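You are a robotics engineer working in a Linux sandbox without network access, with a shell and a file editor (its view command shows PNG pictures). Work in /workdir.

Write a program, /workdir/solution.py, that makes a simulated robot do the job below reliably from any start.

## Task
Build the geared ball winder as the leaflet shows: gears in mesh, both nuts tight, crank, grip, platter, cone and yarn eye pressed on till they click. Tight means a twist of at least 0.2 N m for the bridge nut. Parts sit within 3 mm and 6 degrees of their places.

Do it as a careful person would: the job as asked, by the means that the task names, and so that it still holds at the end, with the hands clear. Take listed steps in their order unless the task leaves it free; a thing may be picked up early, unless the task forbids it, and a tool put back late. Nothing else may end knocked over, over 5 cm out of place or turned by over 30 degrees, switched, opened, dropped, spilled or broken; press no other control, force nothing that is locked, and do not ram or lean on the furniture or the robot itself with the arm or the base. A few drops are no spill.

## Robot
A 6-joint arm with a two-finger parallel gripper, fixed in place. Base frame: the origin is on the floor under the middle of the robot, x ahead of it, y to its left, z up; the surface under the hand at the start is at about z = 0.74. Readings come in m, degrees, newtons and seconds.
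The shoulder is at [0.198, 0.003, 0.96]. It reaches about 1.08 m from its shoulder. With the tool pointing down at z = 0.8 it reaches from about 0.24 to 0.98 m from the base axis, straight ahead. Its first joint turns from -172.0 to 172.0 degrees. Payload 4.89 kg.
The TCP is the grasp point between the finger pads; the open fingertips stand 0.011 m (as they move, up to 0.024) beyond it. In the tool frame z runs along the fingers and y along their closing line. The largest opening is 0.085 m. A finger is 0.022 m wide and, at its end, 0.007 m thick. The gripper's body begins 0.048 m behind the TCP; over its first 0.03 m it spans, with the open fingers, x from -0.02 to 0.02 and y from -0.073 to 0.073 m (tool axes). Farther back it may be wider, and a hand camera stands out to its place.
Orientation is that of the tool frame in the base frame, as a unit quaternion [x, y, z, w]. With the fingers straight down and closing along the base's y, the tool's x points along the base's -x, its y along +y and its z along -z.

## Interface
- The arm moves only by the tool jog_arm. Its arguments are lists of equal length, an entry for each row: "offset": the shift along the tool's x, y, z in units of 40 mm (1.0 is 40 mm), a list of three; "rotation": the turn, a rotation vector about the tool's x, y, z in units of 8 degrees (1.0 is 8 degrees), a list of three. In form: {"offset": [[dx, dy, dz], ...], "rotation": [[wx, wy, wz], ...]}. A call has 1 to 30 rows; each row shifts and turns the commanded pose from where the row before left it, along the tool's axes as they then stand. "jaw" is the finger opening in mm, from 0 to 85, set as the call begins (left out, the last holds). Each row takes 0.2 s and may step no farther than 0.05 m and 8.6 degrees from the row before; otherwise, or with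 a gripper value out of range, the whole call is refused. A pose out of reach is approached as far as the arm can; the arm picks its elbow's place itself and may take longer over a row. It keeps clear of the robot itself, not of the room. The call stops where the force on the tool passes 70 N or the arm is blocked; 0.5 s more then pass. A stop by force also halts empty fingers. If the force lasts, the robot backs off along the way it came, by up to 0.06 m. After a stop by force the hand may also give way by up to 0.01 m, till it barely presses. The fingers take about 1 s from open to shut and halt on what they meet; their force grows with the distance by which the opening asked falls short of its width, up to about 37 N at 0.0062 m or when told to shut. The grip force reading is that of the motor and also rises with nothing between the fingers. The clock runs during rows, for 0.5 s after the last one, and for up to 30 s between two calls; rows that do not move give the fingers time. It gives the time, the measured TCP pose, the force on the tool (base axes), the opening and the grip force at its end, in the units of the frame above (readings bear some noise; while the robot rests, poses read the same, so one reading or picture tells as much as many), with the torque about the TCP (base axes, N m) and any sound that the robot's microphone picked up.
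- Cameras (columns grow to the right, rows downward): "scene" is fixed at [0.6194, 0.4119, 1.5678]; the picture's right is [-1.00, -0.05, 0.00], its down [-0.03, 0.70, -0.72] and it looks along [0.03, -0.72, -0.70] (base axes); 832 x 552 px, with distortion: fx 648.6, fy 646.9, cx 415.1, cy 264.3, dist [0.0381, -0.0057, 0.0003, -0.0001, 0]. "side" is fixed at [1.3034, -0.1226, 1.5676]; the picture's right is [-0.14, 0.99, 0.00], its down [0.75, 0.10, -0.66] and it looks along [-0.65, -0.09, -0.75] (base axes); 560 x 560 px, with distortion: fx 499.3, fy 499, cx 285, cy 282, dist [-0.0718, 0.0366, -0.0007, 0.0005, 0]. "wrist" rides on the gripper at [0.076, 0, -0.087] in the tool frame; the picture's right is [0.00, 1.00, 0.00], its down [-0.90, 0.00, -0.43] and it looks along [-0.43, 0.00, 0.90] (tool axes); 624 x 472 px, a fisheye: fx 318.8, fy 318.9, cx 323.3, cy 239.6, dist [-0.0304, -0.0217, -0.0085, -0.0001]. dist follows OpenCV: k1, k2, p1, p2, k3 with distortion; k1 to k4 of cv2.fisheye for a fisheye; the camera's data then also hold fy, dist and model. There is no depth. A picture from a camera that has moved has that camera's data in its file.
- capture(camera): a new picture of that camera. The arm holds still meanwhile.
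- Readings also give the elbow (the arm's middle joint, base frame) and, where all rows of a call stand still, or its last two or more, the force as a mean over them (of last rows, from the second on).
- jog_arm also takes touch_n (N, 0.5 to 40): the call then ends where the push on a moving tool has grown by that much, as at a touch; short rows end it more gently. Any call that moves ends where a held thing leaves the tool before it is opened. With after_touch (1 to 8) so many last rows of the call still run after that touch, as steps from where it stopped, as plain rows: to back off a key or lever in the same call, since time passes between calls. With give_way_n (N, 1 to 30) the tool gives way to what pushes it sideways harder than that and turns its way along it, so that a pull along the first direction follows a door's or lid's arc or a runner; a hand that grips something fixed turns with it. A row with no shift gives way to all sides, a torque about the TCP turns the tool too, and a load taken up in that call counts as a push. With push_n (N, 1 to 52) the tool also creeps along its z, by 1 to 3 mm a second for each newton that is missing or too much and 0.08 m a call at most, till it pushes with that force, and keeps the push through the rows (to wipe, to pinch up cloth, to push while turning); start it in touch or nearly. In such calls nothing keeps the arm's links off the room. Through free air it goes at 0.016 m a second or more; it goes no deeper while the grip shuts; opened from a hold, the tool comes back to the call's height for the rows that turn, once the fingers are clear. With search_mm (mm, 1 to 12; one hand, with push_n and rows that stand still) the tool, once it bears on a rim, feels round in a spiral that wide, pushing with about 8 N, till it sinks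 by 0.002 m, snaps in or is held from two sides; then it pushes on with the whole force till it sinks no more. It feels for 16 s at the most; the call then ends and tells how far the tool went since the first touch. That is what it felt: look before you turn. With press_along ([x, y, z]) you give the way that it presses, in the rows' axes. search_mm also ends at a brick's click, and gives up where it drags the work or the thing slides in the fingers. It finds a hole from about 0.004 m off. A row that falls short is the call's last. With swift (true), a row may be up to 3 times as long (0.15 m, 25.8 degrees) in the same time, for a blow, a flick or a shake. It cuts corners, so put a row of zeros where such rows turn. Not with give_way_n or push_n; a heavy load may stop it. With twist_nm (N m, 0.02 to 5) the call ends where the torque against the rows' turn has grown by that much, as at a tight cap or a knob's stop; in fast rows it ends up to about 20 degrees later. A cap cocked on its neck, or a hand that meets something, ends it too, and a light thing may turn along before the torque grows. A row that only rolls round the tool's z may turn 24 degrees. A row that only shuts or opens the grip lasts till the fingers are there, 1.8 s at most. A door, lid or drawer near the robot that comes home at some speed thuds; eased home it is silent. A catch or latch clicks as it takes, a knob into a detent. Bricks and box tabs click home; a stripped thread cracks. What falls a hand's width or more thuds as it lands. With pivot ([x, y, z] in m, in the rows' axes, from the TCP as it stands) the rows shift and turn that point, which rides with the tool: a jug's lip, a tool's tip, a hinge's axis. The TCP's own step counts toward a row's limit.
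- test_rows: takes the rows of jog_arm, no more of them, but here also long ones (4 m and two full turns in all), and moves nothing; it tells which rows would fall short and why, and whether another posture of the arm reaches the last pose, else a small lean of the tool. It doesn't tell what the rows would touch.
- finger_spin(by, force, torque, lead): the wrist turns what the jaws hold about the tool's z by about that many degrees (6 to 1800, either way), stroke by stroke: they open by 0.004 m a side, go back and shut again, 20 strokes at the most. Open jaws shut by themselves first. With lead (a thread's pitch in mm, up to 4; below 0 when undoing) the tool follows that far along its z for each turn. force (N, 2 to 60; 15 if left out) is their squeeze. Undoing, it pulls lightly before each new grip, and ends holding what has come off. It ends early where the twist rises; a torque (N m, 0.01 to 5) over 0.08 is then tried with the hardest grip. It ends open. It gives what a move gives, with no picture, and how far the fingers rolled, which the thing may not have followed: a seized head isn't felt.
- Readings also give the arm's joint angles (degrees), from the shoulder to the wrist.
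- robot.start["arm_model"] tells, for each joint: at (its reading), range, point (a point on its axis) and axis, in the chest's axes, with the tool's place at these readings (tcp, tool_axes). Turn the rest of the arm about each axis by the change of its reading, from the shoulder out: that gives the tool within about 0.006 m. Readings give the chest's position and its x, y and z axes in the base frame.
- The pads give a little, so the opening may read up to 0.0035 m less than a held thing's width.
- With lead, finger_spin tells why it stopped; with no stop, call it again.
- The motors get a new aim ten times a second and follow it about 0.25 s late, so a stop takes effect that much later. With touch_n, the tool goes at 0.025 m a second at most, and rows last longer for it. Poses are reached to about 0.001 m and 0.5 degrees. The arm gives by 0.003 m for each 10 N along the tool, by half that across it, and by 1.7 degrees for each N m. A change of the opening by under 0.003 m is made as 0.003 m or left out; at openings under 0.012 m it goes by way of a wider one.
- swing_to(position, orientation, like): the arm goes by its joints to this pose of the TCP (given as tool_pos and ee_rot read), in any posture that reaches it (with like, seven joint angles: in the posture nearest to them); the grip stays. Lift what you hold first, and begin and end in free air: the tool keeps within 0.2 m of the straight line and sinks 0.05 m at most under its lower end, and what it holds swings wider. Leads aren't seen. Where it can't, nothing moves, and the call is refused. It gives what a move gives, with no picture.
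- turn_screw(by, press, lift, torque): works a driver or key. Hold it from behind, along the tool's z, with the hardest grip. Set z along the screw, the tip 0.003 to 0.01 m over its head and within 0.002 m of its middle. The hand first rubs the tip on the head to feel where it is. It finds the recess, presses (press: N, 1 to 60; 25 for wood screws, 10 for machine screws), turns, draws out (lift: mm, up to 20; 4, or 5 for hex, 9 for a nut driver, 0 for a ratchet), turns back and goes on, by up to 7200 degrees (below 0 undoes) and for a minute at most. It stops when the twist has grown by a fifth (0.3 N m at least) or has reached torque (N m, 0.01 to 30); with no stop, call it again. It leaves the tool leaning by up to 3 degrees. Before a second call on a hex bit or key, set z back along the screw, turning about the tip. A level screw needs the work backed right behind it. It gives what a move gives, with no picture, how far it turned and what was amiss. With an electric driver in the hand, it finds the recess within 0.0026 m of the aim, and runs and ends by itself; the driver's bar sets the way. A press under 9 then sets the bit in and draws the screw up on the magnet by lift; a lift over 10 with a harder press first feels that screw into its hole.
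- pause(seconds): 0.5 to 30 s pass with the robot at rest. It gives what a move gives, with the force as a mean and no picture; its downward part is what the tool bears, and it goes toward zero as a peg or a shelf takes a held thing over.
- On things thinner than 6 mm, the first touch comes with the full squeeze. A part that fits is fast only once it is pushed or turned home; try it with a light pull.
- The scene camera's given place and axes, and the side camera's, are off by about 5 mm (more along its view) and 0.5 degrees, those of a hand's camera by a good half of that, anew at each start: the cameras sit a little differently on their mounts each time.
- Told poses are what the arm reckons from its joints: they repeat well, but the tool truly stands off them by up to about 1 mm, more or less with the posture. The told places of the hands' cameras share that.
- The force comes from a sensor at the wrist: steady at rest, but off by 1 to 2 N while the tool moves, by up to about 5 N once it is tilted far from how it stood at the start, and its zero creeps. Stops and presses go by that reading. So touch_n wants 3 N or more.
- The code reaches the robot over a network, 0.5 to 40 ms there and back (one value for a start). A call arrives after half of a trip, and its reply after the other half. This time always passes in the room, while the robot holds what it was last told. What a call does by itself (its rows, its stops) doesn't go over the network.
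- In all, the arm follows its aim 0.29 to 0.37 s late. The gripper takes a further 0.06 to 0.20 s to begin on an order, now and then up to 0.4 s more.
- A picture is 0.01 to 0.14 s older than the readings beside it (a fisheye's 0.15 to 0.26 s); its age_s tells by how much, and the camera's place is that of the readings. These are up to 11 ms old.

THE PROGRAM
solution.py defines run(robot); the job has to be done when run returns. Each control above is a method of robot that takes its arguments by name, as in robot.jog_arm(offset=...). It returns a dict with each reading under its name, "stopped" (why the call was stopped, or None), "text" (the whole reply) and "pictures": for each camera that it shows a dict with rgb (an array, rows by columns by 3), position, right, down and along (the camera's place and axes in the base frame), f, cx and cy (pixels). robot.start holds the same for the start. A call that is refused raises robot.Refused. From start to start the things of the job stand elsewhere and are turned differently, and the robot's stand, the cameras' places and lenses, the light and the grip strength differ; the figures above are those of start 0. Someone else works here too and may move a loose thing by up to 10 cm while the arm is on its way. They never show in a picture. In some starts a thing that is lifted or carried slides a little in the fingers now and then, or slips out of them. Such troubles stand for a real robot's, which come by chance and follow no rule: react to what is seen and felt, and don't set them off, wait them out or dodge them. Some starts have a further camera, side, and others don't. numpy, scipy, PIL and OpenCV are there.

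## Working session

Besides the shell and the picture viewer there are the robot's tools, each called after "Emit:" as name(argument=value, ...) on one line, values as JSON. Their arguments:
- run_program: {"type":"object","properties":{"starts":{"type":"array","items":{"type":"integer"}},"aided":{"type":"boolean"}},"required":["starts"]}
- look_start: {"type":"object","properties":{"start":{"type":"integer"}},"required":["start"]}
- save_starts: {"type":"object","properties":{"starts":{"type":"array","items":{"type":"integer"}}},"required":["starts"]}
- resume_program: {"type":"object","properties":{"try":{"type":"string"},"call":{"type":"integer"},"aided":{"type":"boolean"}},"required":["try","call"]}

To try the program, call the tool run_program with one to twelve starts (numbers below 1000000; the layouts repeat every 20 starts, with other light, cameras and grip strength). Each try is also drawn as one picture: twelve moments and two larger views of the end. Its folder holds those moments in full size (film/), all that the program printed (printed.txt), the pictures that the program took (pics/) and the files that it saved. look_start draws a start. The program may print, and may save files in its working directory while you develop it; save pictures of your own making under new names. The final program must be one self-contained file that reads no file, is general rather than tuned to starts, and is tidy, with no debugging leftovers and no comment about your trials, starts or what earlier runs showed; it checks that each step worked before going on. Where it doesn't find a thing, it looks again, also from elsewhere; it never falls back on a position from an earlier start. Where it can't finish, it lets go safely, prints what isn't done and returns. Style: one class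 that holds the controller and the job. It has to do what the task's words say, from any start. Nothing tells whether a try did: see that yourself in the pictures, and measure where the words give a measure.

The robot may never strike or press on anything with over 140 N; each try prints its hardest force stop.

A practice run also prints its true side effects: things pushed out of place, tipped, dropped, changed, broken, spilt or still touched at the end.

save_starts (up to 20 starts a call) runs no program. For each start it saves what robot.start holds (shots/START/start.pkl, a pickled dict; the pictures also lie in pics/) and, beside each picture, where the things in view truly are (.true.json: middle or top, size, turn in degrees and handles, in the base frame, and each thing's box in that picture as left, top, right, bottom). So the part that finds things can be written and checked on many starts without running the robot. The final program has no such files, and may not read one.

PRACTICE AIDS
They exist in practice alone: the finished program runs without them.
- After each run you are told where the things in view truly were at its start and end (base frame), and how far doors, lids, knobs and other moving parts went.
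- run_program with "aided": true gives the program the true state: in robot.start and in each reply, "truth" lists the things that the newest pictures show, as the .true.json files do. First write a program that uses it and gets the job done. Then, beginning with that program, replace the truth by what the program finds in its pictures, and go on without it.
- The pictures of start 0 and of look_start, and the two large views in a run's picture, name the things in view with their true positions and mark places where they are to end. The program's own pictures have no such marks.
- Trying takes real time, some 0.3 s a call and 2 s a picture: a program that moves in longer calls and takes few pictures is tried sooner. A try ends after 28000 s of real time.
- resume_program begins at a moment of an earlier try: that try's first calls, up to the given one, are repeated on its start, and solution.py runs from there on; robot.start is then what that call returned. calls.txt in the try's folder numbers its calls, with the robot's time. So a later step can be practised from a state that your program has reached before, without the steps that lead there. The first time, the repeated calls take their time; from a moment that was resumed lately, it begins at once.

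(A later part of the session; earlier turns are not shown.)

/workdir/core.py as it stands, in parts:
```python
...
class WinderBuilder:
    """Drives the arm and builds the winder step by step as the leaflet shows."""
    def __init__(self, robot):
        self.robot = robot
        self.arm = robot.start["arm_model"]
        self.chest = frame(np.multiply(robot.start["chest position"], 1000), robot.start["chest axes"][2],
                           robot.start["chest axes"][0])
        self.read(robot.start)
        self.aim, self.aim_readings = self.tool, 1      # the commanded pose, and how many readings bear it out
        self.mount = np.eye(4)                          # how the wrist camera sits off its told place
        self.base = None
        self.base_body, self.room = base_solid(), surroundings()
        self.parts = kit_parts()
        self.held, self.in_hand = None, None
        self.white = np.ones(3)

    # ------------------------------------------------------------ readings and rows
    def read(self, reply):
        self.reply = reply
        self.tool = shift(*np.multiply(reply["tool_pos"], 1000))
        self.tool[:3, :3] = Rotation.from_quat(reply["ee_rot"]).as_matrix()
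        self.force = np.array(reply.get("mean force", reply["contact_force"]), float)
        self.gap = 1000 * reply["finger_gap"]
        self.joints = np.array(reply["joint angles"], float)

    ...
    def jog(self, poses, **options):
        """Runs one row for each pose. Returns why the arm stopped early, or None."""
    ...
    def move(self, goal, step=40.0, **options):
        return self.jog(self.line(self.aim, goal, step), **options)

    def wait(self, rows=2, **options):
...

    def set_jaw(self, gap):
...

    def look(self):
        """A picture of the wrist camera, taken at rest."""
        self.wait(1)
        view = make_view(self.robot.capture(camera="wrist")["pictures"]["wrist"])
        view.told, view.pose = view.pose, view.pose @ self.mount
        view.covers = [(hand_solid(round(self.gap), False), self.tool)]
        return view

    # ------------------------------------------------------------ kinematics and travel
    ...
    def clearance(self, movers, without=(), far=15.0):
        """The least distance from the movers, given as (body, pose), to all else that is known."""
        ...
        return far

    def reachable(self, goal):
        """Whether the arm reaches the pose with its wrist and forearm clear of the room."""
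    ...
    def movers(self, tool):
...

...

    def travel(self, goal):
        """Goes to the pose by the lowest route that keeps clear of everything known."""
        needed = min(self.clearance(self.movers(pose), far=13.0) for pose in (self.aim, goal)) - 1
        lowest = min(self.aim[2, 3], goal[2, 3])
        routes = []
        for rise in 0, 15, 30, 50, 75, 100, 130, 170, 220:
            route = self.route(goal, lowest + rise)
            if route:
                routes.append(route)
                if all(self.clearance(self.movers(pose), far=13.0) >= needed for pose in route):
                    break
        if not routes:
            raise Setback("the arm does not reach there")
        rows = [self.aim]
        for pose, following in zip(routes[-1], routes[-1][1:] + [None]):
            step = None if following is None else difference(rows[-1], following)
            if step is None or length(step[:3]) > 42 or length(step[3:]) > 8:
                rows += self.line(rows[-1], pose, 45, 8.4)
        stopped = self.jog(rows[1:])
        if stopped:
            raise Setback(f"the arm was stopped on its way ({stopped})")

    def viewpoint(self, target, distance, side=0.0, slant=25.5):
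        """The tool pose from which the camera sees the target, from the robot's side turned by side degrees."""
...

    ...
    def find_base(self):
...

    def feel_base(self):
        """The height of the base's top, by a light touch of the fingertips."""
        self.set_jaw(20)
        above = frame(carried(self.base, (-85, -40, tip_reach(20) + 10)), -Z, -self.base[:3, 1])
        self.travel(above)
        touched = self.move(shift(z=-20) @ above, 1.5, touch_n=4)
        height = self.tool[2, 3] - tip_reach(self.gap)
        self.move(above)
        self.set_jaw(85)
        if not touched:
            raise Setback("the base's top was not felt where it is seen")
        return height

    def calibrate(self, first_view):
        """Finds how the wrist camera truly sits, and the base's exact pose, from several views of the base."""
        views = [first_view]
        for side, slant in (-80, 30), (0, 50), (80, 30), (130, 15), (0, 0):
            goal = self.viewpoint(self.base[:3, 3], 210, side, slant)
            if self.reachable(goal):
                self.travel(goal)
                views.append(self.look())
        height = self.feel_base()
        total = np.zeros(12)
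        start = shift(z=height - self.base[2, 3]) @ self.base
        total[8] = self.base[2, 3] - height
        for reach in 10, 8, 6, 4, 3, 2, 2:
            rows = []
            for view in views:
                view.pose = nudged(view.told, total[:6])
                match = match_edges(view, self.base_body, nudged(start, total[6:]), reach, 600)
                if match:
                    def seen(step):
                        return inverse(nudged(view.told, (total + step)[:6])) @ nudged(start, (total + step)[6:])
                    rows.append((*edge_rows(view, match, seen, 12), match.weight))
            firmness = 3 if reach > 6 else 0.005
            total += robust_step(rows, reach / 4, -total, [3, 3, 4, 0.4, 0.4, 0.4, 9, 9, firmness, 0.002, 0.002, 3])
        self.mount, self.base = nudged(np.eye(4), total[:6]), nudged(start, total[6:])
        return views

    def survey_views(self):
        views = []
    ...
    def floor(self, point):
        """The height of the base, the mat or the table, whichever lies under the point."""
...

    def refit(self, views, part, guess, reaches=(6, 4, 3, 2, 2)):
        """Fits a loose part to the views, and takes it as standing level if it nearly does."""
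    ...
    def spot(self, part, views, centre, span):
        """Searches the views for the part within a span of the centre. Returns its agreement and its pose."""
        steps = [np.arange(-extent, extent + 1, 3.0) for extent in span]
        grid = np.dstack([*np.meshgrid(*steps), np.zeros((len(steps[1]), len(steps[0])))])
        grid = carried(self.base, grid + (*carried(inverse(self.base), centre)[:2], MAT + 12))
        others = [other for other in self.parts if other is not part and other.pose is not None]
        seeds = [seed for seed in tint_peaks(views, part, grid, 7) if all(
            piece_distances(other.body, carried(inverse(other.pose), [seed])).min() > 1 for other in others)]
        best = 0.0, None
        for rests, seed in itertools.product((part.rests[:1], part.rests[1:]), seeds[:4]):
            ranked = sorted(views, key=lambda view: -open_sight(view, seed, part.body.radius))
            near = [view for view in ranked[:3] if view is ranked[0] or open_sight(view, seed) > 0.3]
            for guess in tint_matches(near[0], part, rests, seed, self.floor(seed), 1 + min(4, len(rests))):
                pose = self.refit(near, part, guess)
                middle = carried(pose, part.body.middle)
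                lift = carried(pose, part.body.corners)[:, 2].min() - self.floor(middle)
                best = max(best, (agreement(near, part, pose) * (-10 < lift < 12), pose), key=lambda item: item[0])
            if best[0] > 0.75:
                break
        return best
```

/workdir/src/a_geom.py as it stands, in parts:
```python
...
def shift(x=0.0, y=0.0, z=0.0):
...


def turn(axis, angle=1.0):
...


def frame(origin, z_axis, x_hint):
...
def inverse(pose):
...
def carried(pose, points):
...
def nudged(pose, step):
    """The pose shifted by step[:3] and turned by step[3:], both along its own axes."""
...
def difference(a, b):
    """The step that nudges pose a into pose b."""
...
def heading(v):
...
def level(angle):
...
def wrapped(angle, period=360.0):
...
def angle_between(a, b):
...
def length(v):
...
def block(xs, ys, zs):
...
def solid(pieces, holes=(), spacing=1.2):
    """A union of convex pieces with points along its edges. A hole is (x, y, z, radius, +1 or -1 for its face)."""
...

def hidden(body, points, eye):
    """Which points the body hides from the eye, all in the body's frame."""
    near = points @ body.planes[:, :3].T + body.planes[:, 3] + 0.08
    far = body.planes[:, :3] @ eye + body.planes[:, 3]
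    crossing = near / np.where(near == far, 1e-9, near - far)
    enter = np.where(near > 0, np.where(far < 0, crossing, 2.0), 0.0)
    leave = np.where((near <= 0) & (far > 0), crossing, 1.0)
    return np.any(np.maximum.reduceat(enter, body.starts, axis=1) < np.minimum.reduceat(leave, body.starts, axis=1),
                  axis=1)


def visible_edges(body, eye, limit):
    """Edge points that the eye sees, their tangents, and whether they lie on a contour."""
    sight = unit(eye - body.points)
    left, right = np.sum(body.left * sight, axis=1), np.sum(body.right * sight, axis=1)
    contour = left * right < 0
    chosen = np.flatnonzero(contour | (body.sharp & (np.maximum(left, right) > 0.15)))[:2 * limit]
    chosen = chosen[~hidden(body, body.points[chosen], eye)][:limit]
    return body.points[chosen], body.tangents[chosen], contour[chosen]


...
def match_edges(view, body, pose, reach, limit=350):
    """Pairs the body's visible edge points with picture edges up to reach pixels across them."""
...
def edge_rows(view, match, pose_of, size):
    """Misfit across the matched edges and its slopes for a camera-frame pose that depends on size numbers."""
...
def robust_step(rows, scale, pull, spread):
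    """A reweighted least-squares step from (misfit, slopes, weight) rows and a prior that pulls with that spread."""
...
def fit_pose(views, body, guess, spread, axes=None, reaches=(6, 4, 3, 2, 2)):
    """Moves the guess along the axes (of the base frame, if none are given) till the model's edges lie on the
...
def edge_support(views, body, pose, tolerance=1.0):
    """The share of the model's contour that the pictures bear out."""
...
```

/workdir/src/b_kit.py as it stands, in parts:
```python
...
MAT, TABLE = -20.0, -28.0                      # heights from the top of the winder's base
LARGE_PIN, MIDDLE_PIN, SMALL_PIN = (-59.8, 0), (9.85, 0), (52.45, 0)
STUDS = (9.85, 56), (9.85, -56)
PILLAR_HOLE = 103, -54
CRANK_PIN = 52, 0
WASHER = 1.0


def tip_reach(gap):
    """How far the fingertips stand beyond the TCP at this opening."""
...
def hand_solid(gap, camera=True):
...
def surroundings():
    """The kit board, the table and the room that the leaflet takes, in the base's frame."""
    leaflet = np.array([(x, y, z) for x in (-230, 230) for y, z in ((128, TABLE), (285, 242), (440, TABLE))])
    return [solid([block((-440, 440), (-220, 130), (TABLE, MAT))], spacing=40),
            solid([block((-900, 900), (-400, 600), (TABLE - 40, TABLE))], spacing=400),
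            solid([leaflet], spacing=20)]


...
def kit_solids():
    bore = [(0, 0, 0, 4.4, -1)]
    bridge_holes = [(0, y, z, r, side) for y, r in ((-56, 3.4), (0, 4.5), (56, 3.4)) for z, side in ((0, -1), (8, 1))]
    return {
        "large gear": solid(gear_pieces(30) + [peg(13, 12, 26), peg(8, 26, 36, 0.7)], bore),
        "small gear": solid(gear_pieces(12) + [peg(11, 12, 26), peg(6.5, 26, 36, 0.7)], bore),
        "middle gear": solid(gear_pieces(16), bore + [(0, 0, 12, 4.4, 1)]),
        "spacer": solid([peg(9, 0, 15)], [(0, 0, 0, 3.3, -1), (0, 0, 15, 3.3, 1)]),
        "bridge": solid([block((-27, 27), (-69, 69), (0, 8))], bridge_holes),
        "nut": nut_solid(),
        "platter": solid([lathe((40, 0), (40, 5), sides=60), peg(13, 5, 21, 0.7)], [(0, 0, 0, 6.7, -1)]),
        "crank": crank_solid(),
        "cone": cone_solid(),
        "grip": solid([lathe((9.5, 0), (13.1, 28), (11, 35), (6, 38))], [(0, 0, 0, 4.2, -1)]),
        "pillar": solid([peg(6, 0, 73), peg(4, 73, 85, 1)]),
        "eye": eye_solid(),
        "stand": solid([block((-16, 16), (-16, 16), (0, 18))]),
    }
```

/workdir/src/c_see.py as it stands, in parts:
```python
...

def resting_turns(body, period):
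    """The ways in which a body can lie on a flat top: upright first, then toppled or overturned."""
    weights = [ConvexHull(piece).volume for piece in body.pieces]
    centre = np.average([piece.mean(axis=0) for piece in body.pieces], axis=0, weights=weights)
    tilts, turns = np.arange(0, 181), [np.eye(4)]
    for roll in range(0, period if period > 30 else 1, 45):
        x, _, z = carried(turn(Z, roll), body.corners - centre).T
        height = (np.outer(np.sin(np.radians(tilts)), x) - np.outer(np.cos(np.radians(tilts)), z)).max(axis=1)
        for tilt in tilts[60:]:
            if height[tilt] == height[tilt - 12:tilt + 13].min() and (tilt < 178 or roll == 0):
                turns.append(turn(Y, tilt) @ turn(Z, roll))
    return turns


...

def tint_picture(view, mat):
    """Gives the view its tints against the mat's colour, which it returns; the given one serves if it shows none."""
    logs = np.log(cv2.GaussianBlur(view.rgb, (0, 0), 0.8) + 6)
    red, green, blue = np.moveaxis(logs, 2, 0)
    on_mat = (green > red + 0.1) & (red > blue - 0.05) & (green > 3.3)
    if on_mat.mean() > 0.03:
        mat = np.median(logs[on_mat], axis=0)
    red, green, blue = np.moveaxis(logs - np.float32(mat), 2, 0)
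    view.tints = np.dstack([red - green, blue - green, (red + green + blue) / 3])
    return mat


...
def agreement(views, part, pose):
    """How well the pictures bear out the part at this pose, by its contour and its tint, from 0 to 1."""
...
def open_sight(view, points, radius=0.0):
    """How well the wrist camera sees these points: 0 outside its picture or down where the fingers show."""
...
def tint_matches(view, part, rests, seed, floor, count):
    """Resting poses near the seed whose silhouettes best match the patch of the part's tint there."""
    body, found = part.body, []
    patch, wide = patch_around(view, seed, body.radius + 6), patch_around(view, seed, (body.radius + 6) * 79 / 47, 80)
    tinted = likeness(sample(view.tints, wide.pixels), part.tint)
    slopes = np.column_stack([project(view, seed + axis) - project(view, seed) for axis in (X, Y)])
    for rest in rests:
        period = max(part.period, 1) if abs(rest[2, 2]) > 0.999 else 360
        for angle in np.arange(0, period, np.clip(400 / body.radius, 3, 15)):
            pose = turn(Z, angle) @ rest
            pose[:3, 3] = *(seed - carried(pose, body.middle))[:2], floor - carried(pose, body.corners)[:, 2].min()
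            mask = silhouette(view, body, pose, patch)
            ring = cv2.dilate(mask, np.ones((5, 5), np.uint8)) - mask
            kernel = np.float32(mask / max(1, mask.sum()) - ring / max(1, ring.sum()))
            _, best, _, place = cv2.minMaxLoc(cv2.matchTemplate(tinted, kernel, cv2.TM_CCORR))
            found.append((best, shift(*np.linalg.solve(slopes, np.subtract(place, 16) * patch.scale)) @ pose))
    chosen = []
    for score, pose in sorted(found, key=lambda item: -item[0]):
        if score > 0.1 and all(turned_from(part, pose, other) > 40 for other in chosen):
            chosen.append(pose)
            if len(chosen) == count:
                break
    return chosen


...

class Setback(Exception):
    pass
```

```bash
cd /workdir && python3 - <<'E'
s=open('src/a_geom.py').read()
s=s.replace('''    contour = left * right < 0
''','''    contour = (left * right < 0) | ((left == right) & (left > 0.4))
''')
s=s.replace('"""Edge points that the eye sees, their tangents, and whether they lie on a contour."""','"""Edge points that the eye sees, their tangents, and whether they lie on a contour or a hole\'s rim."""')
s=s.replace('''def hidden(body''','''def lowest(body, pose):
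    return carried(pose, body.corners)[:, 2].min()


def hidden(body''')
open('src/a_geom.py','w').write(s)
s=open('src/b_kit.py').read()
s=s.replace('''        "stand": solid([block((-16, 16), (-16, 16), (0, 18))]),
''','')
s=s.replace('''"""The kit board, the table and''','''"""The kit board with its pillar stand, the table and''')
s=s.replace('''spacing=400),
            solid([leaflet], spacing=20)]''','''spacing=400),
            solid([block((-16, 16), (-16, 16), (0, 16)) + PILLAR_STAND], spacing=3), solid([leaflet], spacing=20)]''')
s=s.replace("CRANK_PIN = 52, 0\n","PILLAR_STAND = 400, 65, MAT + 2\nCRANK_PIN = 52, 0\n")
open('src/b_kit.py','w').write(s)
s=open('src/c_see.py').read()
s=s[:s.index('\n\nclass Setback')]
a=s.index('def resting_turns'); b=s.index('def tint_picture')
s=s[:a]+'''def resting_turns(body, period, reversible):
    """The ways in which a body can lie on a flat top: upright first, then toppled or overturned."""
    weights = [ConvexHull(piece).volume for piece in body.pieces]
    centre = np.average([piece.mean(axis=0) for piece in body.pieces], axis=0, weights=weights)
    tilts, turns = np.arange(0, 181), [np.eye(4)]
    for roll in range(0, int(period) if period > 30 else 1, 45):
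        x, _, z = carried(turn(Z, roll), body.corners - centre).T
        height = (np.outer(np.sin(np.radians(tilts)), x) - np.outer(np.cos(np.radians(tilts)), z)).max(axis=1)
        for tilt in tilts[60:91 if reversible else None]:
            if height[tilt] == height[tilt - 12:tilt + 13].min() and (tilt < 160 or roll == 0):
                turns.append(turn(Y, tilt) @ turn(Z, roll))
    return turns


def kit_parts():
    """The loose parts.

    tint: red and blue against green and the brightness, as logarithms against the mat's, and how far the hue may stray
    period: the turn after which the part looks the same (0 if it is round)
    width, tips: what the fingers close on from above, and where their tips then are
    headings: the ways that the tool's x may point in that grasp
    """
    bodies, anyway = kit_solids(), range(0, 360, 15)

    def part(name, tint, period, width, tips, headings=anyway, reversible=False):
        return Record(name=name, body=bodies[name], tint=tint, period=period, width=width, tips=np.array(tips, float),
                      headings=headings, rests=resting_turns(bodies[name], period, reversible), pose=None,
                      placed=False, toppled=name in ("cone", "grip", "eye"))

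    return [part("large gear", (1.37, 0.13, 0.1, 0.3), 12, 26, [(0, 0, 14)]),
            part("small gear", (0.05, 0.71, 0.3, 0.2), 30, 22, [(0, 0, 14)]),
            part("middle gear", (0.58, -1.2, 0.4, 0.45), 22.5, 52, [(0, 0, 2.5)], np.arange(11.25, 360, 22.5), True),
            part("platter", (-0.21, 0.13, 0.3, 0.1), 0, 26, [(0, 0, 7)]),
            part("bridge", (0.28, 0.24, 0.9, 0.13), 180, 54, [(0, y, 0.5) for y in (-29, 29, -45, 45)], (90, 270), True),
            part("cone", (0.31, 0.23, 1.05, 0.09), 360, 35, [(9.6, 0, 60)], (0, 180)),
            part("crank", (0.3, 0.28, 0.2, 0.1), 360, 30, [(0, 0, 3)], (0, 180, 20, 160, 200, 340)),
            part("eye", (1.09, -0.34, 0.25, 0.25), 180, 18, [(0, 0, 3)], (0, 180)),
            part("grip", (0.61, -0.19, 0.5, 0.07), 0, 26, [(0, 0, 17)]),
            *(part("nut", (0.35, 0.24, -0.25, 0.13), 30, 27, [(0, 0, 5)], range(0, 360, 30)) for _ in STUDS),
            *(part("spacer", (0.31, 0.22, 0.95, 0.09), 0, 18, [(0, 0, 4)], reversible=True) for _ in STUDS),
            part("pillar", (0.28, 0.17, 0.3, 0.14), 0, 12, [(0, 0, 45)])]


'''+s[b:]
s=s.replace("floor - carried(pose, body.corners)[:, 2].min()","floor - lowest(body, pose)")
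open('src/c_see.py','w').write(s)

s=open('src/d_arm.py').read()
s=s.replace('raise Setback(','raise RuntimeError(')
s=s.replace("        self.white = np.ones(3)\n","        self.mat_colour = np.log([60, 75, 55])\n")
s=s.replace('''        view.covers = [(hand_solid(round(self.gap), False), self.tool)]
''','''        view.covers = [(hand_solid(round(self.gap), False), self.tool)]
        self.mat_colour = tint_picture(view, self.mat_colour)
''')
s=s.replace('''        lowest = min(self.aim[2, 3], goal[2, 3])
        routes = []
        for rise in 0, 15, 30, 50, 75, 100, 130, 170, 220:
            route = self.route(goal, lowest + rise)
''','''        height = min(self.aim[2, 3], goal[2, 3])
        if length((goal - self.aim)[:2, 3]) > 40:
            hang = max(pose[2, 3] - lowest(*mover) for pose in (self.aim, goal) for mover in self.movers(pose))
            height = max(height, self.base[2, 3] + 32 + hang)
        routes = []
        for rise in 0, 15, 30, 50, 75, 100, 130, 170, 220:
            route = self.route(goal, height + rise)
''')
s=s.replace('''        stopped = self.jog(rows[1:])
        if stopped:''','''        stopped = self.jog(rows[1:], **options)
        if stopped:''').replace("def travel(self, goal):","def travel(self, goal, **options):")
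a=s.index('    def feel_base')
s=s[:a]+'''    def feel_base(self):
        """The height of the base's top, by a light touch of the fingertips."""
        above = frame(carried(self.base, (-85, -40, tip_reach(20) + 12)), -Z, -self.base[:3, 1])
        self.set_jaw(20)
        self.travel(above)
        touched = self.move(shift(z=-26) @ above, 1.5, touch_n=4)
        height = self.tool[2, 3] - tip_reach(self.gap)
        self.move(above, jaw=85)
        if not touched:
            raise RuntimeError("the base's top was not felt where it is seen")
        return height

    def fit_mount(self, views, height=None):
        """Fits the wrist camera's true seat and the base's pose to the views, keeping to the height if it is known."""
        total, start = np.r_[difference(np.eye(4), self.mount), np.zeros(6)], self.base.copy()
        if height is not None:
            total[8], start[2, 3] = start[2, 3] - height, height
        for reach in (10, 8, 6, 4, 3) if height is None else (4, 3, 2, 2):
            rows = []
            for view in views:
                view.pose = nudged(view.told, total[:6])
                match = match_edges(view, self.base_body, nudged(start, total[6:]), reach, 600)
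                if match:
                    def seen(step):
                        return inverse(nudged(view.told, (total + step)[:6])) @ nudged(start, (total + step)[6:])
                    rows.append((*edge_rows(view, match, seen, 12), match.weight))
            spread = [3, 3, 4, 0.4, 0.4, 0.4, 9, 9, 9 if height is None else 0.005, 0.002, 0.002, 3]
            total += robust_step(rows, reach / 4, -total, spread)
        self.mount, self.base = nudged(np.eye(4), total[:6]), nudged(start, total[6:])

    def calibrate(self):
        """Finds the base, and from several views of it how the wrist camera truly sits."""
        views = [self.find_base()]
        for side, slant in (-80, 30), (0, 50), (80, 30), (130, 15), (0, 0):
            goal = self.viewpoint(self.base[:3, 3], 210, side, slant)
            if self.reachable(goal):
                self.travel(goal)
                views.append(self.look())
        self.fit_mount(views)
        self.fit_mount(views, self.feel_base())
'''
open('src/d_arm.py','w').write(s)

s=open('src/e_find.py').read()
s=s.replace("lift = carried(pose, part.body.corners)[:, 2].min() - self.floor(middle)","lift = lowest(part.body, pose) - self.floor(middle)")
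a=s.index('        best = 0.0, None')
s=s[:a]+'''        best = 0.0, None
        for rests in [part.rests] if part.toppled else [part.rests[:1], part.rests[1:]]:
            for seed in seeds[:4]:
                ranked = sorted(views, key=lambda view: -open_sight(view, seed, part.body.radius))
                near = [view for view in ranked[:3] if view is ranked[0] or open_sight(view, seed) > 0.3]
                for guess in tint_matches(near[0], part, rests, seed, self.floor(seed), 1 + min(4, len(rests))):
                    pose = self.refit(near, part, guess)
                    lift = lowest(part.body, pose) - self.floor(carried(pose, part.body.middle))
                    best = max(best, (agreement(near, part, pose) * (-10 < lift < 12), pose), key=lambda item: item[0])
                if best[0] > 0.75:
                    break
            if best[0] > SEEN:
                break
        return best

    def views_of(self, targets, distance, slant=15.0):
        """A picture of each target that the camera can be brought to, from the board's front if possible."""
        views = []
        for target in targets:
            front = wrapped(heading(-self.base[:3, 1]) - heading(-target))
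            for side, lean in (front, slant), (0, slant), (0, 40), (-90, slant), (90, slant):
                goal = self.viewpoint(target, distance, side, lean)
                if self.reachable(goal) and self.clearance(self.movers(goal)) >= 15:
                    self.travel(goal, jaw=85)
                    views.append(self.look())
                    break
        return views

    def survey(self, parts):
        """Looks over the board and the table about it, and notes where the parts lie."""
        places = [(-130, -130), (-330, -130), (-340, 50), (-130, 40), (110, -130), (150, 40), (330, 50), (360, 190),
                  (500, 170), (500, 20), (490, -130), (320, -130)]
        views = self.views_of(carried(self.base, [(x, y, MAT) for x, y in places]), 250)
        for part in parts:
            part.pose = None
        for part in parts:
            score, pose = 0.0, None
            if part.name == "pillar":
                stand = self.base @ shift(*PILLAR_STAND)
                near = sorted(views, key=lambda view: -open_sight(view, stand[:3, 3]))[:3]
                pose = fit_pose(near, part.body, stand, (2, 2, 1, 0, 0, 0))
                score = edge_support(near, part.body, pose)
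            if score < SEEN:
                score, pose = self.spot(part, views, carried(self.base, (0, -10, 0)), (640, 320))
            part.pose = pose if score > SEEN - 0.1 else None

    def close_views(self, point, radius):
        """Two close pictures of a place, from different sides."""
        views, sides = [], []
        for slant, side in itertools.product((25, 40, 10), (-45, 45, 0, -90, 90, -135, 135)):
            goal = self.viewpoint(point, 175 + radius / 2, side, slant)
            if (all(abs(wrapped(side - other)) > 60 for other in sides) and self.reachable(goal)
                    and self.clearance(self.movers(goal)) >= 15):
                self.travel(goal, jaw=85)
                views.append(self.look())
                sides.append(side)
                if len(views) == 2:
                    break
        return views

    def confirm(self, part, views):
        """Renews the pose of a loose part from close views, also if it has been moved. Tells whether they show it."""
        if not views:
            return False
        pose = self.refit(views, part, part.pose)
        score = agreement(views, part, pose)
        if score < 0.7 or part.toppled:
            score, pose = max((score, pose), self.spot(part, views, carried(pose, part.body.middle), (130, 130)),
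                              key=lambda item: item[0])
        if score > SEEN:
            part.pose = pose
        return score > SEEN

    def locate(self, part):
        """Makes sure where a loose part lies: close to where it last was, then about there, then all over the board."""
        if part.pose is not None:
            last = carried(part.pose, part.body.middle)
            last[2] = self.floor(last) + 10
            if self.confirm(part, self.close_views(last, part.body.radius)):
                return
            around_it = [last + 70 * level(angle) for angle in range(0, 360, 120)]
            score, pose = self.spot(part, self.views_of(around_it, 240), last, (200, 200))
            part.pose = pose if score > SEEN - 0.1 else None
            if part.pose is not None and self.confirm(part, self.close_views(pose[:3, 3], part.body.radius)):
                return
        self.survey([part])
        if part.pose is None or not self.confirm(part, self.close_views(part.pose[:3, 3], part.body.radius)):
            raise RuntimeError(f"the {part.name} was not found")
'''
open('src/e_find.py','w').write(s)
s=open('src/b_kit.py').read()
s=s.replace("WASHER = 1.0\n","WASHER = 1.0\nSEEN = 0.5                                     # the agreement from which a part counts as seen\n")
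open('src/b_kit.py','w').write(s)
E
cat > src/f_grasp.py <<'E'

    # ------------------------------------------------------------ taking parts

    def room_for_hand(self, tool, part):
        """The widest opening, with some to spare, at which the hand fits about the part at this pose, or None."""
        for spare in 16, 11, 7:
            opening = min(85, part.width + spare)
            if self.clearance([(hand_solid(opening), shift(z=3) @ tool)], [part], 4.0) > 2.5:
                return opening if self.reachable(tool) and self.reachable(shift(z=45) @ tool) else None
        return None

    @staticmethod
    def handy(tool):
        """How far the wrist stands from the middle of its range at this pose."""
        return abs(wrapped(heading(tool[:3, 0]) - heading(-tool[:3, 3])))

    def seat_turns(self, part, seat, grasp):
        """The turns of the seat that come to the same, the handiest first."""
        turns = [seat @ turn(Z, angle) for angle in np.arange(0, 360, part.period or 15)]
        return sorted(turns, key=lambda pose: self.handy(pose @ grasp))

    def top_grasp(self, part, seat):
        """A grasp of the upright part, in its frame, with room both where it stands and at the seat, and its opening."""
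        for lean in (0,) if part.name == "nut" else (0, 15, -15, 30, -30):
            for tips in part.tips:
                pads = [frame(tips + 11 * np.sin(np.radians(abs(lean))) * Z * (part.name != "bridge"), -Z, level(angle))
                        for angle in part.headings]
                grasps = [pad @ turn(Y, lean) @ shift(z=-tip_reach(part.width)) for pad in pads]
                options = []
                for grasp in sorted(grasps, key=lambda grasp: self.handy(part.pose @ grasp)):
                    opening = self.room_for_hand(part.pose @ grasp, part)
                    if opening and any(self.room_for_hand(pose @ grasp, part) for pose in self.seat_turns(part, seat, grasp)):
                        options.append((grasp, opening))
                        if opening > part.width + 12:
                            break
                if options:
                    return max(options, key=lambda option: option[1])
        return None

    def take(self, part, grasp, opening):
        """Closes the fingers on the part with a grasp given in its frame, and lifts it a little."""
        back = shift(z=-38)
        self.travel(part.pose @ grasp @ back, jaw=opening)
        view = self.look()
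        if part.name == "pillar" and not part.toppled:
            pose = fit_pose([view], part.body, part.pose, (2, 2, 0.3, 0.3, 0.3, 0))
            score = edge_support([view], part.body, pose)
        else:
            lean = 2.0 * (angle_between(part.pose[:3, 2], Z) > 1)
            pose = fit_pose([view], part.body, part.pose, (3, 3, 0.3, lean, lean, 5), reaches=(10, 6, 4, 3, 2, 2))
            score = agreement([view], part, pose)
        if score < SEEN or length(difference(part.pose, pose)[:3]) > 8:
            raise RuntimeError(f"the {part.name} is not where it was")
        part.pose = pose
        goal = pose @ grasp
        self.move(goal @ back)
        if self.move(goal, 4, touch_n=7) and length(difference(self.tool, goal)[:3]) > 2.5:
            self.move(goal @ back)
            raise RuntimeError(f"the fingers met something on their way to the {part.name}")
        self.wait(7, jaw=0)
        if not part.width - 5 < self.gap < part.width + 3:
            self.set_jaw(opening)
            self.move(goal @ back)
            raise RuntimeError(f"the {part.name} was not caught well")
        self.held, self.in_hand = part, inverse(self.tool) @ pose
        self.in_hand[1, 3] = inverse(grasp)[1, 3]
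        self.move(shift(z=28) @ self.aim, 10)
        self.check_hand(self.look())

    def check_hand(self, view):
        """Renews how the held part sits in the fingers, and raises if it has left them."""
        part = self.held
        if self.gap < part.width - 6:
            part.pose, part.toppled, self.held = self.tool @ self.in_hand, True, None
            raise RuntimeError(f"the {part.name} slipped out of the fingers")
        pose = fit_pose([view], part.body, self.tool @ self.in_hand, (1, 0.3, 0.3, 0.5, 1, 2), self.tool)
        self.in_hand = inverse(self.tool) @ pose
        view.covers.append((part.body, pose))
E
cat > src/g_place.py <<'E'

    # ------------------------------------------------------------ placing parts

    def align(self, view):
        """Fits the base anew to this view, and with it all that is built on it."""
        placed = [part for part in self.parts if part.placed]
        covered = Record(**{**vars(view), "covers": view.covers + [(part.body, part.pose) for part in placed]})
        base = fit_pose([covered], self.base_body, self.base, (1, 1, 0.1, 0, 0, 0.2), reaches=(5, 3, 2, 2))
        for part in placed:
            part.pose = base @ inverse(self.base) @ part.pose
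        self.base = base

    def hover(self, seat_of, height):
        """Brings the held part over its seat, and lines it up by a picture that shows both. Returns the seat."""
        part = self.held
        for attempt in range(4):
            grasp = inverse(self.in_hand)
            seat = next((pose for pose in self.seat_turns(part, seat_of(), grasp) if self.room_for_hand(pose @ grasp, part)), None)
            if seat is None:
                raise RuntimeError(f"there is no room for the hand at the place of the {part.name}")
            goal = shift(z=height) @ seat @ grasp
            error = difference(self.tool, goal)
            if attempt and length(error[:3]) < 2 and length(error[3:]) < 3:
                self.move(goal)
                return seat
            self.travel(goal)
            view = self.look()
            self.check_hand(view)
            self.align(view)
        raise RuntimeError(f"the {part.name} could not be lined up with its place")

    def over(self, seat):
        """How high the held part stands over the seat."""
        return (self.tool @ self.in_hand)[2, 3] - seat[2, 3]

    def let_go(self):
        part = self.held
        part.pose, self.held = self.tool @ self.in_hand, None
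        self.set_jaw(self.room_for_hand(self.tool, part) or part.width + 7)
        self.move(self.aim @ shift(z=-40), 10)
E
cat > t_dev.py <<'E'

import pickle,time,traceback,json,os,functools
np.set_printoptions(precision=2,suppress=True,linewidth=200)
LOG=open('log.txt','w',buffering=1)
def log(*a): print(*a,file=LOG)
NAMES={'gear bridge':'bridge','bridge spacer':'spacer','bridge nut':'nut','guide pillar':'pillar','winder crank':'crank','crank grip':'grip','cone platter':'platter','winding cone':'cone','yarn eye':'eye'}
class Proxy:
    def __init__(s,r): s.r=r; s.start=r.start; s.Refused=r.Refused; s.n=0; s.b=None; s.truth={}; s.verbose=False
    def __getattr__(s,k):
        def f(**a):
            o=getattr(s.r,k)(**a); s.n+=1
            if 'truth' in o: s.truth=o['truth']
            if k=='capture': log(f'  #{s.n} capture'); return o
            opts={x:(np.round(y,2).tolist() if isinstance(y,list) else y) for x,y in a.items() if x not in('offset','rotation')}
            p=np.multiply(o['tool_pos'],1000)
            if s.b is not None and s.b.base is not None: p=carried(inverse(s.b.base),p)
            extra={x:y for x,y in o.items() if x not in('stopped','text','clock','tool_pos','ee_rot','contact_force','torque','finger_gap','finger_force','joint angles','elbow','chest position','chest axes','pictures','truth','mean force')}
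            log(f"  #{s.n} t{o['clock']:.0f} {k[:6]}{len(a.get('offset',[]))} {opts or ''} p{p.round(1)} F{np.round(o.get('mean force',o['contact_force']),1)} g{o['finger_gap']*1000:.1f}",o['stopped'] or '',extra or '',o['text'] if s.verbose else '')
            return o
        return f
def rel(b,pose):
    q=inverse(b.base)@pose; return f'{q[:3,3].round(2)} tilt{angle_between(q[:3,2],Z):.1f} yaw{heading(q[:3,0]):.1f}'
def true_of(b,part,pose=None):
    pose=part.pose if pose is None else pose
    ts=[t for t in b.robot.truth if NAMES.get(t['name'],t['name'])==part.name and 'centre' in t]
    if not ts or pose is None: return ''
    c=carried(pose,part.body.middle); t=min(ts,key=lambda t:length(np.multiply(t['centre'],1000)-c))
    return f"TRUE-belief {(np.multiply(t['centre'],1000)-c).round(1)} tilt{t.get('tilt')} yaw{wrapped(t.get('yaw',0)+135):.0f} z{t.get('foot_top_z')}"
_agree=agreement
def traced(name,after=None):
    f=getattr(WinderBuilder,name)
    @functools.wraps(f)
    def g(self,*a,**k):
        t=time.time(); log(f'> {name}',*[x.name for x in a if isinstance(x,Record) and hasattr(x,'name')])
        try: r=f(self,*a,**k)
        except Exception as e: log(f'< {name} RAISED {e!r}'); raise
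        log(f'< {name} {time.time()-t:.0f}s',after(self,r,*a) if after else ''); return r
    setattr(WinderBuilder,name,g)
def hand_note(b,r,view):
    p=b.held; v=Record(**{**vars(view),'covers':view.covers[:1]}); q=b.in_hand
    return f'in_hand {q[:3,3].round(2)} axis{q[:3,2].round(3)} x{heading(q[:3,0]):.1f} agree {agreement([v],p,b.tool@q):.2f} {true_of(b,p,b.tool@q)}'
TRACE=dict(calibrate=lambda b,r:f'{b.base[:3,3]} {heading(b.base[:3,0]):.2f} {difference(np.eye(4),b.mount)}',
 survey=lambda b,r,parts:''.join(f'\n   {p.name} '+(rel(b,p.pose)+' '+true_of(b,p) if p.pose is not None else 'NONE') for p in parts),
 spot=lambda b,r,p,*a:f'{r[0]:.2f} '+(rel(b,r[1]) if r[1] is not None else ''),
 confirm=lambda b,r,p,v:f'{r} {agreement(v,p,p.pose) if v else 0:.2f} {rel(b,p.pose)} {true_of(b,p)}',
 locate=None,take=None,check_hand=hand_note,align=lambda b,r,v:f'{b.base[:3,3]} {heading(b.base[:3,0]):.2f}',hover=None,let_go=None,top_grasp=lambda b,r,*a:r and r[1])
for k,v in TRACE.items(): traced(k,v)
def save(b,tag):
    st={k:v for k,v in vars(b).items() if k not in('robot','reply','base_body','room')}
    st['parts']=[{k:v for k,v in vars(p).items() if k in('pose','placed','toppled')} for p in b.parts]; st['held']=None if b.held is None else [p is b.held for p in b.parts].index(True)
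    pickle.dump(st,open(f'ck_{b.robot.n}.pkl','wb')); log(f'== checkpoint {b.robot.n} {tag}')
def builder(robot):
    px=Proxy(robot)
    if robot.start.get('clock',0)>0:
        cfg=open('/workdir/resume.txt').read().split(); st=pickle.load(open(f'/workdir/runs/{cfg[0]}/ck_{cfg[1]}.pkl','rb'))
        s0=pickle.load(open('/workdir/shots/0/start.pkl','rb')); px.start=s0; b=WinderBuilder(px); px.n=int(cfg[1])
        parts,held=st.pop('parts'),st.pop('held'); vars(b).update(st)
        for p,d in zip(b.parts,parts): vars(p).update(d)
        b.held=None if held is None else b.parts[held]; px.b=b; return b,True
    b=WinderBuilder(px); px.b=b; return b,False
E
cat > x1.py <<'E'
def drop_on(b,part,seat_of,lead):
    g=b.top_grasp(part,seat_of()); b.take(part,*g)
    seat=b.hover(seat_of,lead+5)
    b.move(shift(z=-1.5)@seat@inverse(b.in_hand),3,touch_n=8); log('over',b.over(seat),rel(b,b.tool@b.in_hand))
    b.wait(3); b.let_go(); part.placed=True
    v=b.look(); b.align(v); v.covers+=[(p.body,p.pose) for p in b.parts if p.placed and p is not part]
    part.pose=fit_pose([v],part.body,part.pose,(1,1,1,1,1,3)); log('placed',rel(b,part.pose),agreement([v],part,part.pose),true_of(b,part)); save(b,part.name)
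def run(robot):
    b,resumed=builder(robot)
    try:
        if not resumed:
            b.calibrate(); b.survey(b.parts); save(b,'survey')
        P={}
        for p in b.parts: P.setdefault(p.name,[]).append(p)
        drop_on(b,P['large gear'][0],lambda:b.base@shift(*LARGE_PIN,WASHER),31)
        drop_on(b,P['small gear'][0],lambda:b.base@shift(*SMALL_PIN,WASHER),31)
        drop_on(b,P['middle gear'][0],lambda:b.base@shift(*MIDDLE_PIN,WASHER)@turn(Z,11.25),22)
        for p,s in zip(P['spacer'],STUDS): drop_on(b,p,lambda:b.base@shift(*s,0),39)
        drop_on(b,P['bridge'][0],lambda:b.base@shift(*MIDDLE_PIN,15),24)
    except Exception: log(traceback.format_exc()); print(traceback.format_exc()[-200:])
E
cat > build.sh <<'E'
#!/bin/bash
# build.sh [experiment file] : concatenates src/*.py (+ t_dev.py + experiment) into solution.py
cd /workdir; cat src/[a-y]_*.py > core.py
if [ -n "$1" ]; then cat core.py t_dev.py $1 > solution.py; else cat core.py src/z_run.py > solution.py; fi
python3 -c "import ast;ast.parse(open('/workdir/solution.py').read())"
E
./build.sh x1.py
```

```text
(no output)
```

Emit:
run_program(starts=[1], aided=true)

```text
start 1: the program ran to its end; ended at 238 s after 172 calls; force stops 0; side effects: none; picture: runs/010_start1/film.png
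truly, at the start (base frame, m): large gear middle [0.826, -0.131, 0.766], turned -35.0 degrees; middle gear middle [0.628, -0.008, 0.754], turned 129.0 degrees; small gear middle [0.729, 0.011, 0.766], turned 175.0 degrees; gear bridge middle [0.887, -0.003, 0.76], turned -135.0 degrees; bridge spacer middle [0.514, -0.194, 0.755], turned -100.0 degrees; bridge spacer middle [0.583, -0.041, 0.755], turned 71.0 degrees; guide pillar middle [0.371, -0.576, 0.792], turned -135.0 degrees; bridge nut middle [0.52, -0.128, 0.756], turned 169.0 degrees; bridge nut middle [0.685, -0.111, 0.756], turned -56.0 degrees; winder crank middle [0.375, -0.316, 0.761], turned -67.0 degrees; crank grip middle [0.383, -0.467, 0.76], turned -91.0 degrees; cone platter middle [0.499, -0.442, 0.758], turned -135.0 degrees; winding cone middle [0.292, -0.486, 0.769], turned -30.0 degrees; yarn eye middle [0.305, -0.346, 0.756], turned -146.0 degrees; cream napkin middle [0.343, -0.755, 0.762], its own corners [[0.451, -0.764, 0.741], [0.337, -0.822, 0.741], [0.273, -0.848, 0.741], [0.36, -0.696, 0.785]], 24% lying open
truly, at the end (base frame, m): large gear middle [0.65, -0.205, 0.789], turned -39.0 degrees; middle gear middle [0.601, -0.254, 0.777], turned 146.0 degrees; small gear middle [0.571, -0.285, 0.789], turned 165.0 degrees; gear bridge middle [0.601, -0.254, 0.788], turned -135.0 degrees; bridge spacer middle [0.64, -0.293, 0.776], turned -112.0 degrees; bridge spacer middle [0.562, -0.214, 0.776], turned 52.0 degrees; guide pillar middle [0.371, -0.576, 0.792], turned -135.0 degrees; bridge nut middle [0.52, -0.128, 0.756], turned 169.0 degrees; bridge nut middle [0.685, -0.111, 0.756], turned -56.0 degrees; winder crank middle [0.375, -0.316, 0.761], turned -67.0 degrees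; crank grip middle [0.383, -0.467, 0.76], turned -91.0 degrees; cone platter middle [0.499, -0.442, 0.758], turned -135.0 degrees; winding cone middle [0.292, -0.486, 0.769], turned -30.0 degrees; yarn eye middle [0.305, -0.346, 0.756], turned -146.0 degrees; ball winder base middle [0.608, -0.247, 0.777], turned -135.0 degrees; ball winder kit board middle [0.576, -0.215, 0.753], turned -135.0 degrees
```

```bash
cd /workdir && grep -v -e '^  #' -e '^> ' -e '< spot' -e '< align' runs/010_start1/log.txt | cut -c1-190; grep -e touch_n runs/010_start1/log.txt | cut -c1-200
```

```text
< calibrate 23s [ 607.5  -247.98  768.77] -134.88 [ 1.2  -0.92  2.09 -0.2   0.23 -0.18]
< survey 28s 
   large gear [-235.79   72.34  -21.37] tilt0.0 yaw135.8 TRUE-belief [0.9 1.  0.6] tilt0 yaw100 z[0.748, 0.784]
   small gear [-268.03  -96.58  -21.75] tilt0.0 yaw160.1 TRUE-belief [0.8 0.9 1. ] tilt0 yaw-50 z[0.748, 0.784]
   middle gear [-183.08 -154.75  -21.67] tilt0.0 yaw151.0 TRUE-belief [0.9 1.1 0.9] tilt0 yaw-96 z[0.748, 0.76]
   platter [215.34  59.69 -21.24] tilt0.0 yaw134.7 TRUE-belief [ 1.2  0.7 -0. ] tilt0 yaw0 z[0.748, 0.769]
   bridge [-369.64   25.47  -12.53] tilt0.0 yaw-179.9 TRUE-belief [ 0.6  1.1 -0.2] tilt0 yaw0 z[0.756, 0.764]
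   cone [350.95 -69.51   1.44] tilt91.9 yaw105.6 TRUE-belief [0.6 0.6 1. ] tilt92 yaw105 z[0.739, 0.799]
   crank [221.86 -95.42 -21.4 ] tilt0.0 yaw-111.6 TRUE-belief [0.7 1.  0.6] tilt0 yaw68 z[0.748, 0.774]
   eye [ 286.58 -129.5    -8.2 ] tilt106.4 yaw-11.3 TRUE-belief [0.6 0.1 0.2] tilt109 yaw-11 z[0.742, 0.77]
   grip [330.86 -14.   -12.  ] tilt81.0 yaw147.2 TRUE-belief [0.7 0.8 0.2] tilt83 yaw44 z[0.741, 0.779]
   nut [ -22.03 -146.34  -21.79] tilt0.0 yaw154.4 TRUE-belief [0.6 1.1 1. ] tilt0 yaw-56 z[0.748, 0.764]
   nut [-150.61  -41.74  -22.69] tilt0.0 yaw140.5 TRUE-belief [0.8 0.8 1.9] tilt0 yaw79 z[0.748, 0.764]
   spacer [  29.   -104.19  -21.99] tilt0.0 yaw133.9 TRUE-belief [0.8 1.  0.7] tilt0 yaw35 z[0.748, 0.763]
   spacer [-127.98 -163.81  -22.39] tilt0.0 yaw135.7 TRUE-belief [1.2 0.7 1.1] tilt0 yaw-154 z[0.748, 0.763]
   pillar [400.24  64.54 -19.2 ] tilt0.0 yaw-0.0 TRUE-belief [ 0.2  1.1 -0.1] tilt0 yaw0 z[0.75, 0.835]
== checkpoint 58 survey
< top_grasp 0s 42
< check_hand 0s in_hand [ 0.16 -0.82 36.74] axis[-0. -0. -1.] x164.9 agree 0.58 TRUE-belief [1.3 0.3 0.4] tilt0 yaw100 z[0.776, 0.812]
< take 10s 
< check_hand 0s in_hand [-0.56 -1.02 36.9 ] axis[ 0.01 -0.   -1.  ] x164.9 agree 0.56 TRUE-belief [1.1 0.8 0.7] tilt0 yaw96 z[0.805, 0.841]
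< hover 3s 
over 0.42967222259881055 [-59.66  -0.06   1.43] tilt0.3 yaw132.1
< let_go 1s 
placed [-59.53   0.07   0.99] tilt0.1 yaw132.2 0.7547456769784678 TRUE-belief [0.3 0.7 1.2] tilt0 yaw96 z[0.771, 0.807]
== checkpoint 77 large gear
< top_grasp 0s 38
< check_hand 0s in_hand [ 0.37 -0.51 37.74] axis[ 0. -0. -1.] x149.6 agree 0.21 TRUE-belief [0.2 0.  1. ] tilt0 yaw-50 z[0.776, 0.812]
< take 7s 
< check_hand 0s in_hand [-0.09 -0.89 37.73] axis[ 0.01 -0.   -1.  ] x150.0 agree 0.40 TRUE-belief [0.4 0.8 1.2] tilt0 yaw-60 z[0.807, 0.843]
< hover 3s 
over 0.5719666134583576 [52.54  0.52  1.57] tilt0.3 yaw150.1
< let_go 2s 
placed [52.35  0.62  0.99] tilt0.5 yaw150.1 0.6809001308627123 TRUE-belief [0.4 0.3 1.2] tilt0 yaw-60 z[0.771, 0.807]
== checkpoint 96 small gear
< top_grasp 0s 68
< check_hand 0s in_hand [ 0.49 -0.41 22.95] axis[ 0. -0. -1.] x168.9 agree 0.72 TRUE-belief [1.  0.3 0.1] tilt0 yaw-96 z[0.775, 0.787]
< take 7s 
< check_hand 0s in_hand [ 0.27 -0.31 23.15] axis[ 0. -0. -1.] x168.7 agree 0.68 TRUE-belief [0.9 0.7 0.1] tilt0 yaw-78 z[0.796, 0.808]
< hover 3s 
over 0.4215984162509585 [ 9.63 -0.07  1.42] tilt0.1 yaw168.6
< let_go 2s 
placed [9.5  0.23 1.4 ] tilt0.6 yaw168.6 0.5095648 TRUE-belief [0.1 0.7 0.8] tilt0 yaw-79 z[0.771, 0.783]
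== checkpoint 115 middle gear
< top_grasp 0s 34
< check_hand 0s in_hand [-0.17 -0.38 27.91] axis[ 0.01 -0.   -1.  ] x165.2 agree 0.43 TRUE-belief [0.5 0.5 1.5] tilt0 yaw36 z[0.777, 0.791]
< take 5s 
< check_hand 0s in_hand [-0.84 -0.63 27.99] axis[ 0.01 -0.   -1.  ] x165.2 agree 0.51 TRUE-belief [0.2 0.6 1.4] tilt1 yaw22 z[0.814, 0.828]
< hover 3s 
over -1.1265567450310527 [ 9.6  56.02 -1.13] tilt0.2 yaw120.2
< let_go 1s 
placed [10.25 55.27 -0.97] tilt0.8 yaw120.0 0.6446814436687077 TRUE-belief [0.6 1.2 0.6] tilt0 yaw23 z[0.769, 0.784]
== checkpoint 134 spacer
< top_grasp 0s 34
< check_hand 0s in_hand [-1.4  -0.52 29.61] axis[ 0.  0. -1.] x179.8 agree 0.34 TRUE-belief [-0.3  0.5  1.7] tilt0 yaw-157 z[0.776, 0.79]
< take 6s 
< check_hand 0s in_hand [-1.53 -0.8  29.72] axis[-0.  0. -1.] x179.7 agree 0.46 TRUE-belief [0.2 0.7 1.4] tilt0 yaw-172 z[0.815, 0.83]
< hover 3s 
over -0.056744580983945525 [  9.33 -55.75  -0.06] tilt0.2 yaw120.0
< let_go 1s 
placed [  9.28 -56.11  -1.14] tilt0.6 yaw119.9 0.6381852938015999 TRUE-belief [1.1 0.8 0.8] tilt0 yaw-173 z[0.769, 0.784]
== checkpoint 153 spacer
< top_grasp 0s 70
< check_hand 0s in_hand [28.29 -0.88 23.02] axis[ 0.  0. -1.] x90.5 agree 0.97 TRUE-belief [0.9 0.2 0. ] tilt0 yaw0 z[0.783, 0.792]
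< take 7s 
< check_hand 0s in_hand [28.44 -0.78 22.7 ] axis[ 0.  0. -1.] x90.5 agree 0.83 TRUE-belief [0.5 1.  0.1] tilt0 yaw0 z[0.814, 0.822]
< hover 3s 
over -0.5658524904537217 [ 9.87 -0.1  14.43] tilt0.1 yaw-179.8
< let_go 1s 
placed [ 9.69 -0.32 14.09] tilt0.5 yaw-179.9 0.8697755688752907 TRUE-belief [0.8 0.5 1.1] tilt0 yaw0 z[0.784, 0.792]
== checkpoint 172 bridge
  #21 t44 jog_ar18 {'touch_n': 4} p[-85.5 -39.6  24. ] F[-0.1  0.   0.6] g19.9 stopped in row 12: the force on the tool changed by as much as was asked; the commanded pose now lies on the row's line, 
  #63 t97 jog_ar10 {'touch_n': 7} p[-236.1   72.1   15.3] F[ 0.  -0.5  0.3] g42.4  {"joints allow a turn about the tool's z of": [180.0, -170.0]} 
  #72 t108 jog_ar13 {'touch_n': 8} p[-60.5  -0.7  38.3] F[-0.2  0.1  0.7] g25.6 stopped in row 13: the force on the tool changed by as much as was asked; the commanded pose now lies on the row's line,
  #82 t122 jog_ar10 {'touch_n': 7} p[-268.6  -96.1   16. ] F[-0.2 -0.4  0. ] g37.6  {"joints allow a turn about the tool's z of": [180.0, -170.0]} 
  #91 t134 jog_ar13 {'touch_n': 8} p[51.5  0.1 39.3] F[-1.   0.6  5.8] g22.1  {"joints allow a turn about the tool's z of": [200.0, -140.0]} 
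  #101 t147 jog_ar10 {'touch_n': 7} p[-184.1 -154.     1.4] F[ 0.2 -0.6  0.4] g68.0  {"joints allow a turn about the tool's z of": [190.0, -150.0]} 
  #110 t158 jog_ar10 {'touch_n': 8} p[ 9.3 -0.4 24.6] F[-0.9  0.8  5. ] g52.1  {"joints allow a turn about the tool's z of": [230.0, -110.0]} 
  #120 t171 jog_ar10 {'touch_n': 7} p[  29.  -103.6    5.8] F[-0.4 -0.2  0.5] g34.0  {"joints allow a turn about the tool's z of": [190.0, -150.0]} 
  #129 t183 jog_ar16 {'touch_n': 8} p[ 9.1 55.2 26.9] F[ 1.3 -0.3  0. ] g18.1  {"joints allow a turn about the tool's z of": [180.0, -160.0]} 
  #139 t195 jog_ar10 {'touch_n': 7} p[-128.4 -164.2    7.2] F[ 0.3 -0.2  0.2] g33.6  {"joints allow a turn about the tool's z of": [190.0, -150.0]} 
  #148 t208 jog_ar16 {'touch_n': 8} p[  9.6 -57.5  29.7] F[ 3.5 -1.   1.1] g16.8  {"joints allow a turn about the tool's z of": [190.0, -150.0]} 
  #158 t221 jog_ar10 {'touch_n': 7} p[-369.8   54.4    9.1] F[-0.5 -0.3  0.7] g70.8  {"joints allow a turn about the tool's z of": [140.0, -210.0]} 
  #167 t233 jog_ar11 {'touch_n': 8} p[ 8.8 28.4 37.1] F[ 0.1 -0.2 -1.3] g54.0  {"joints allow a turn about the tool's z of": [170.0, -180.0]} 
```

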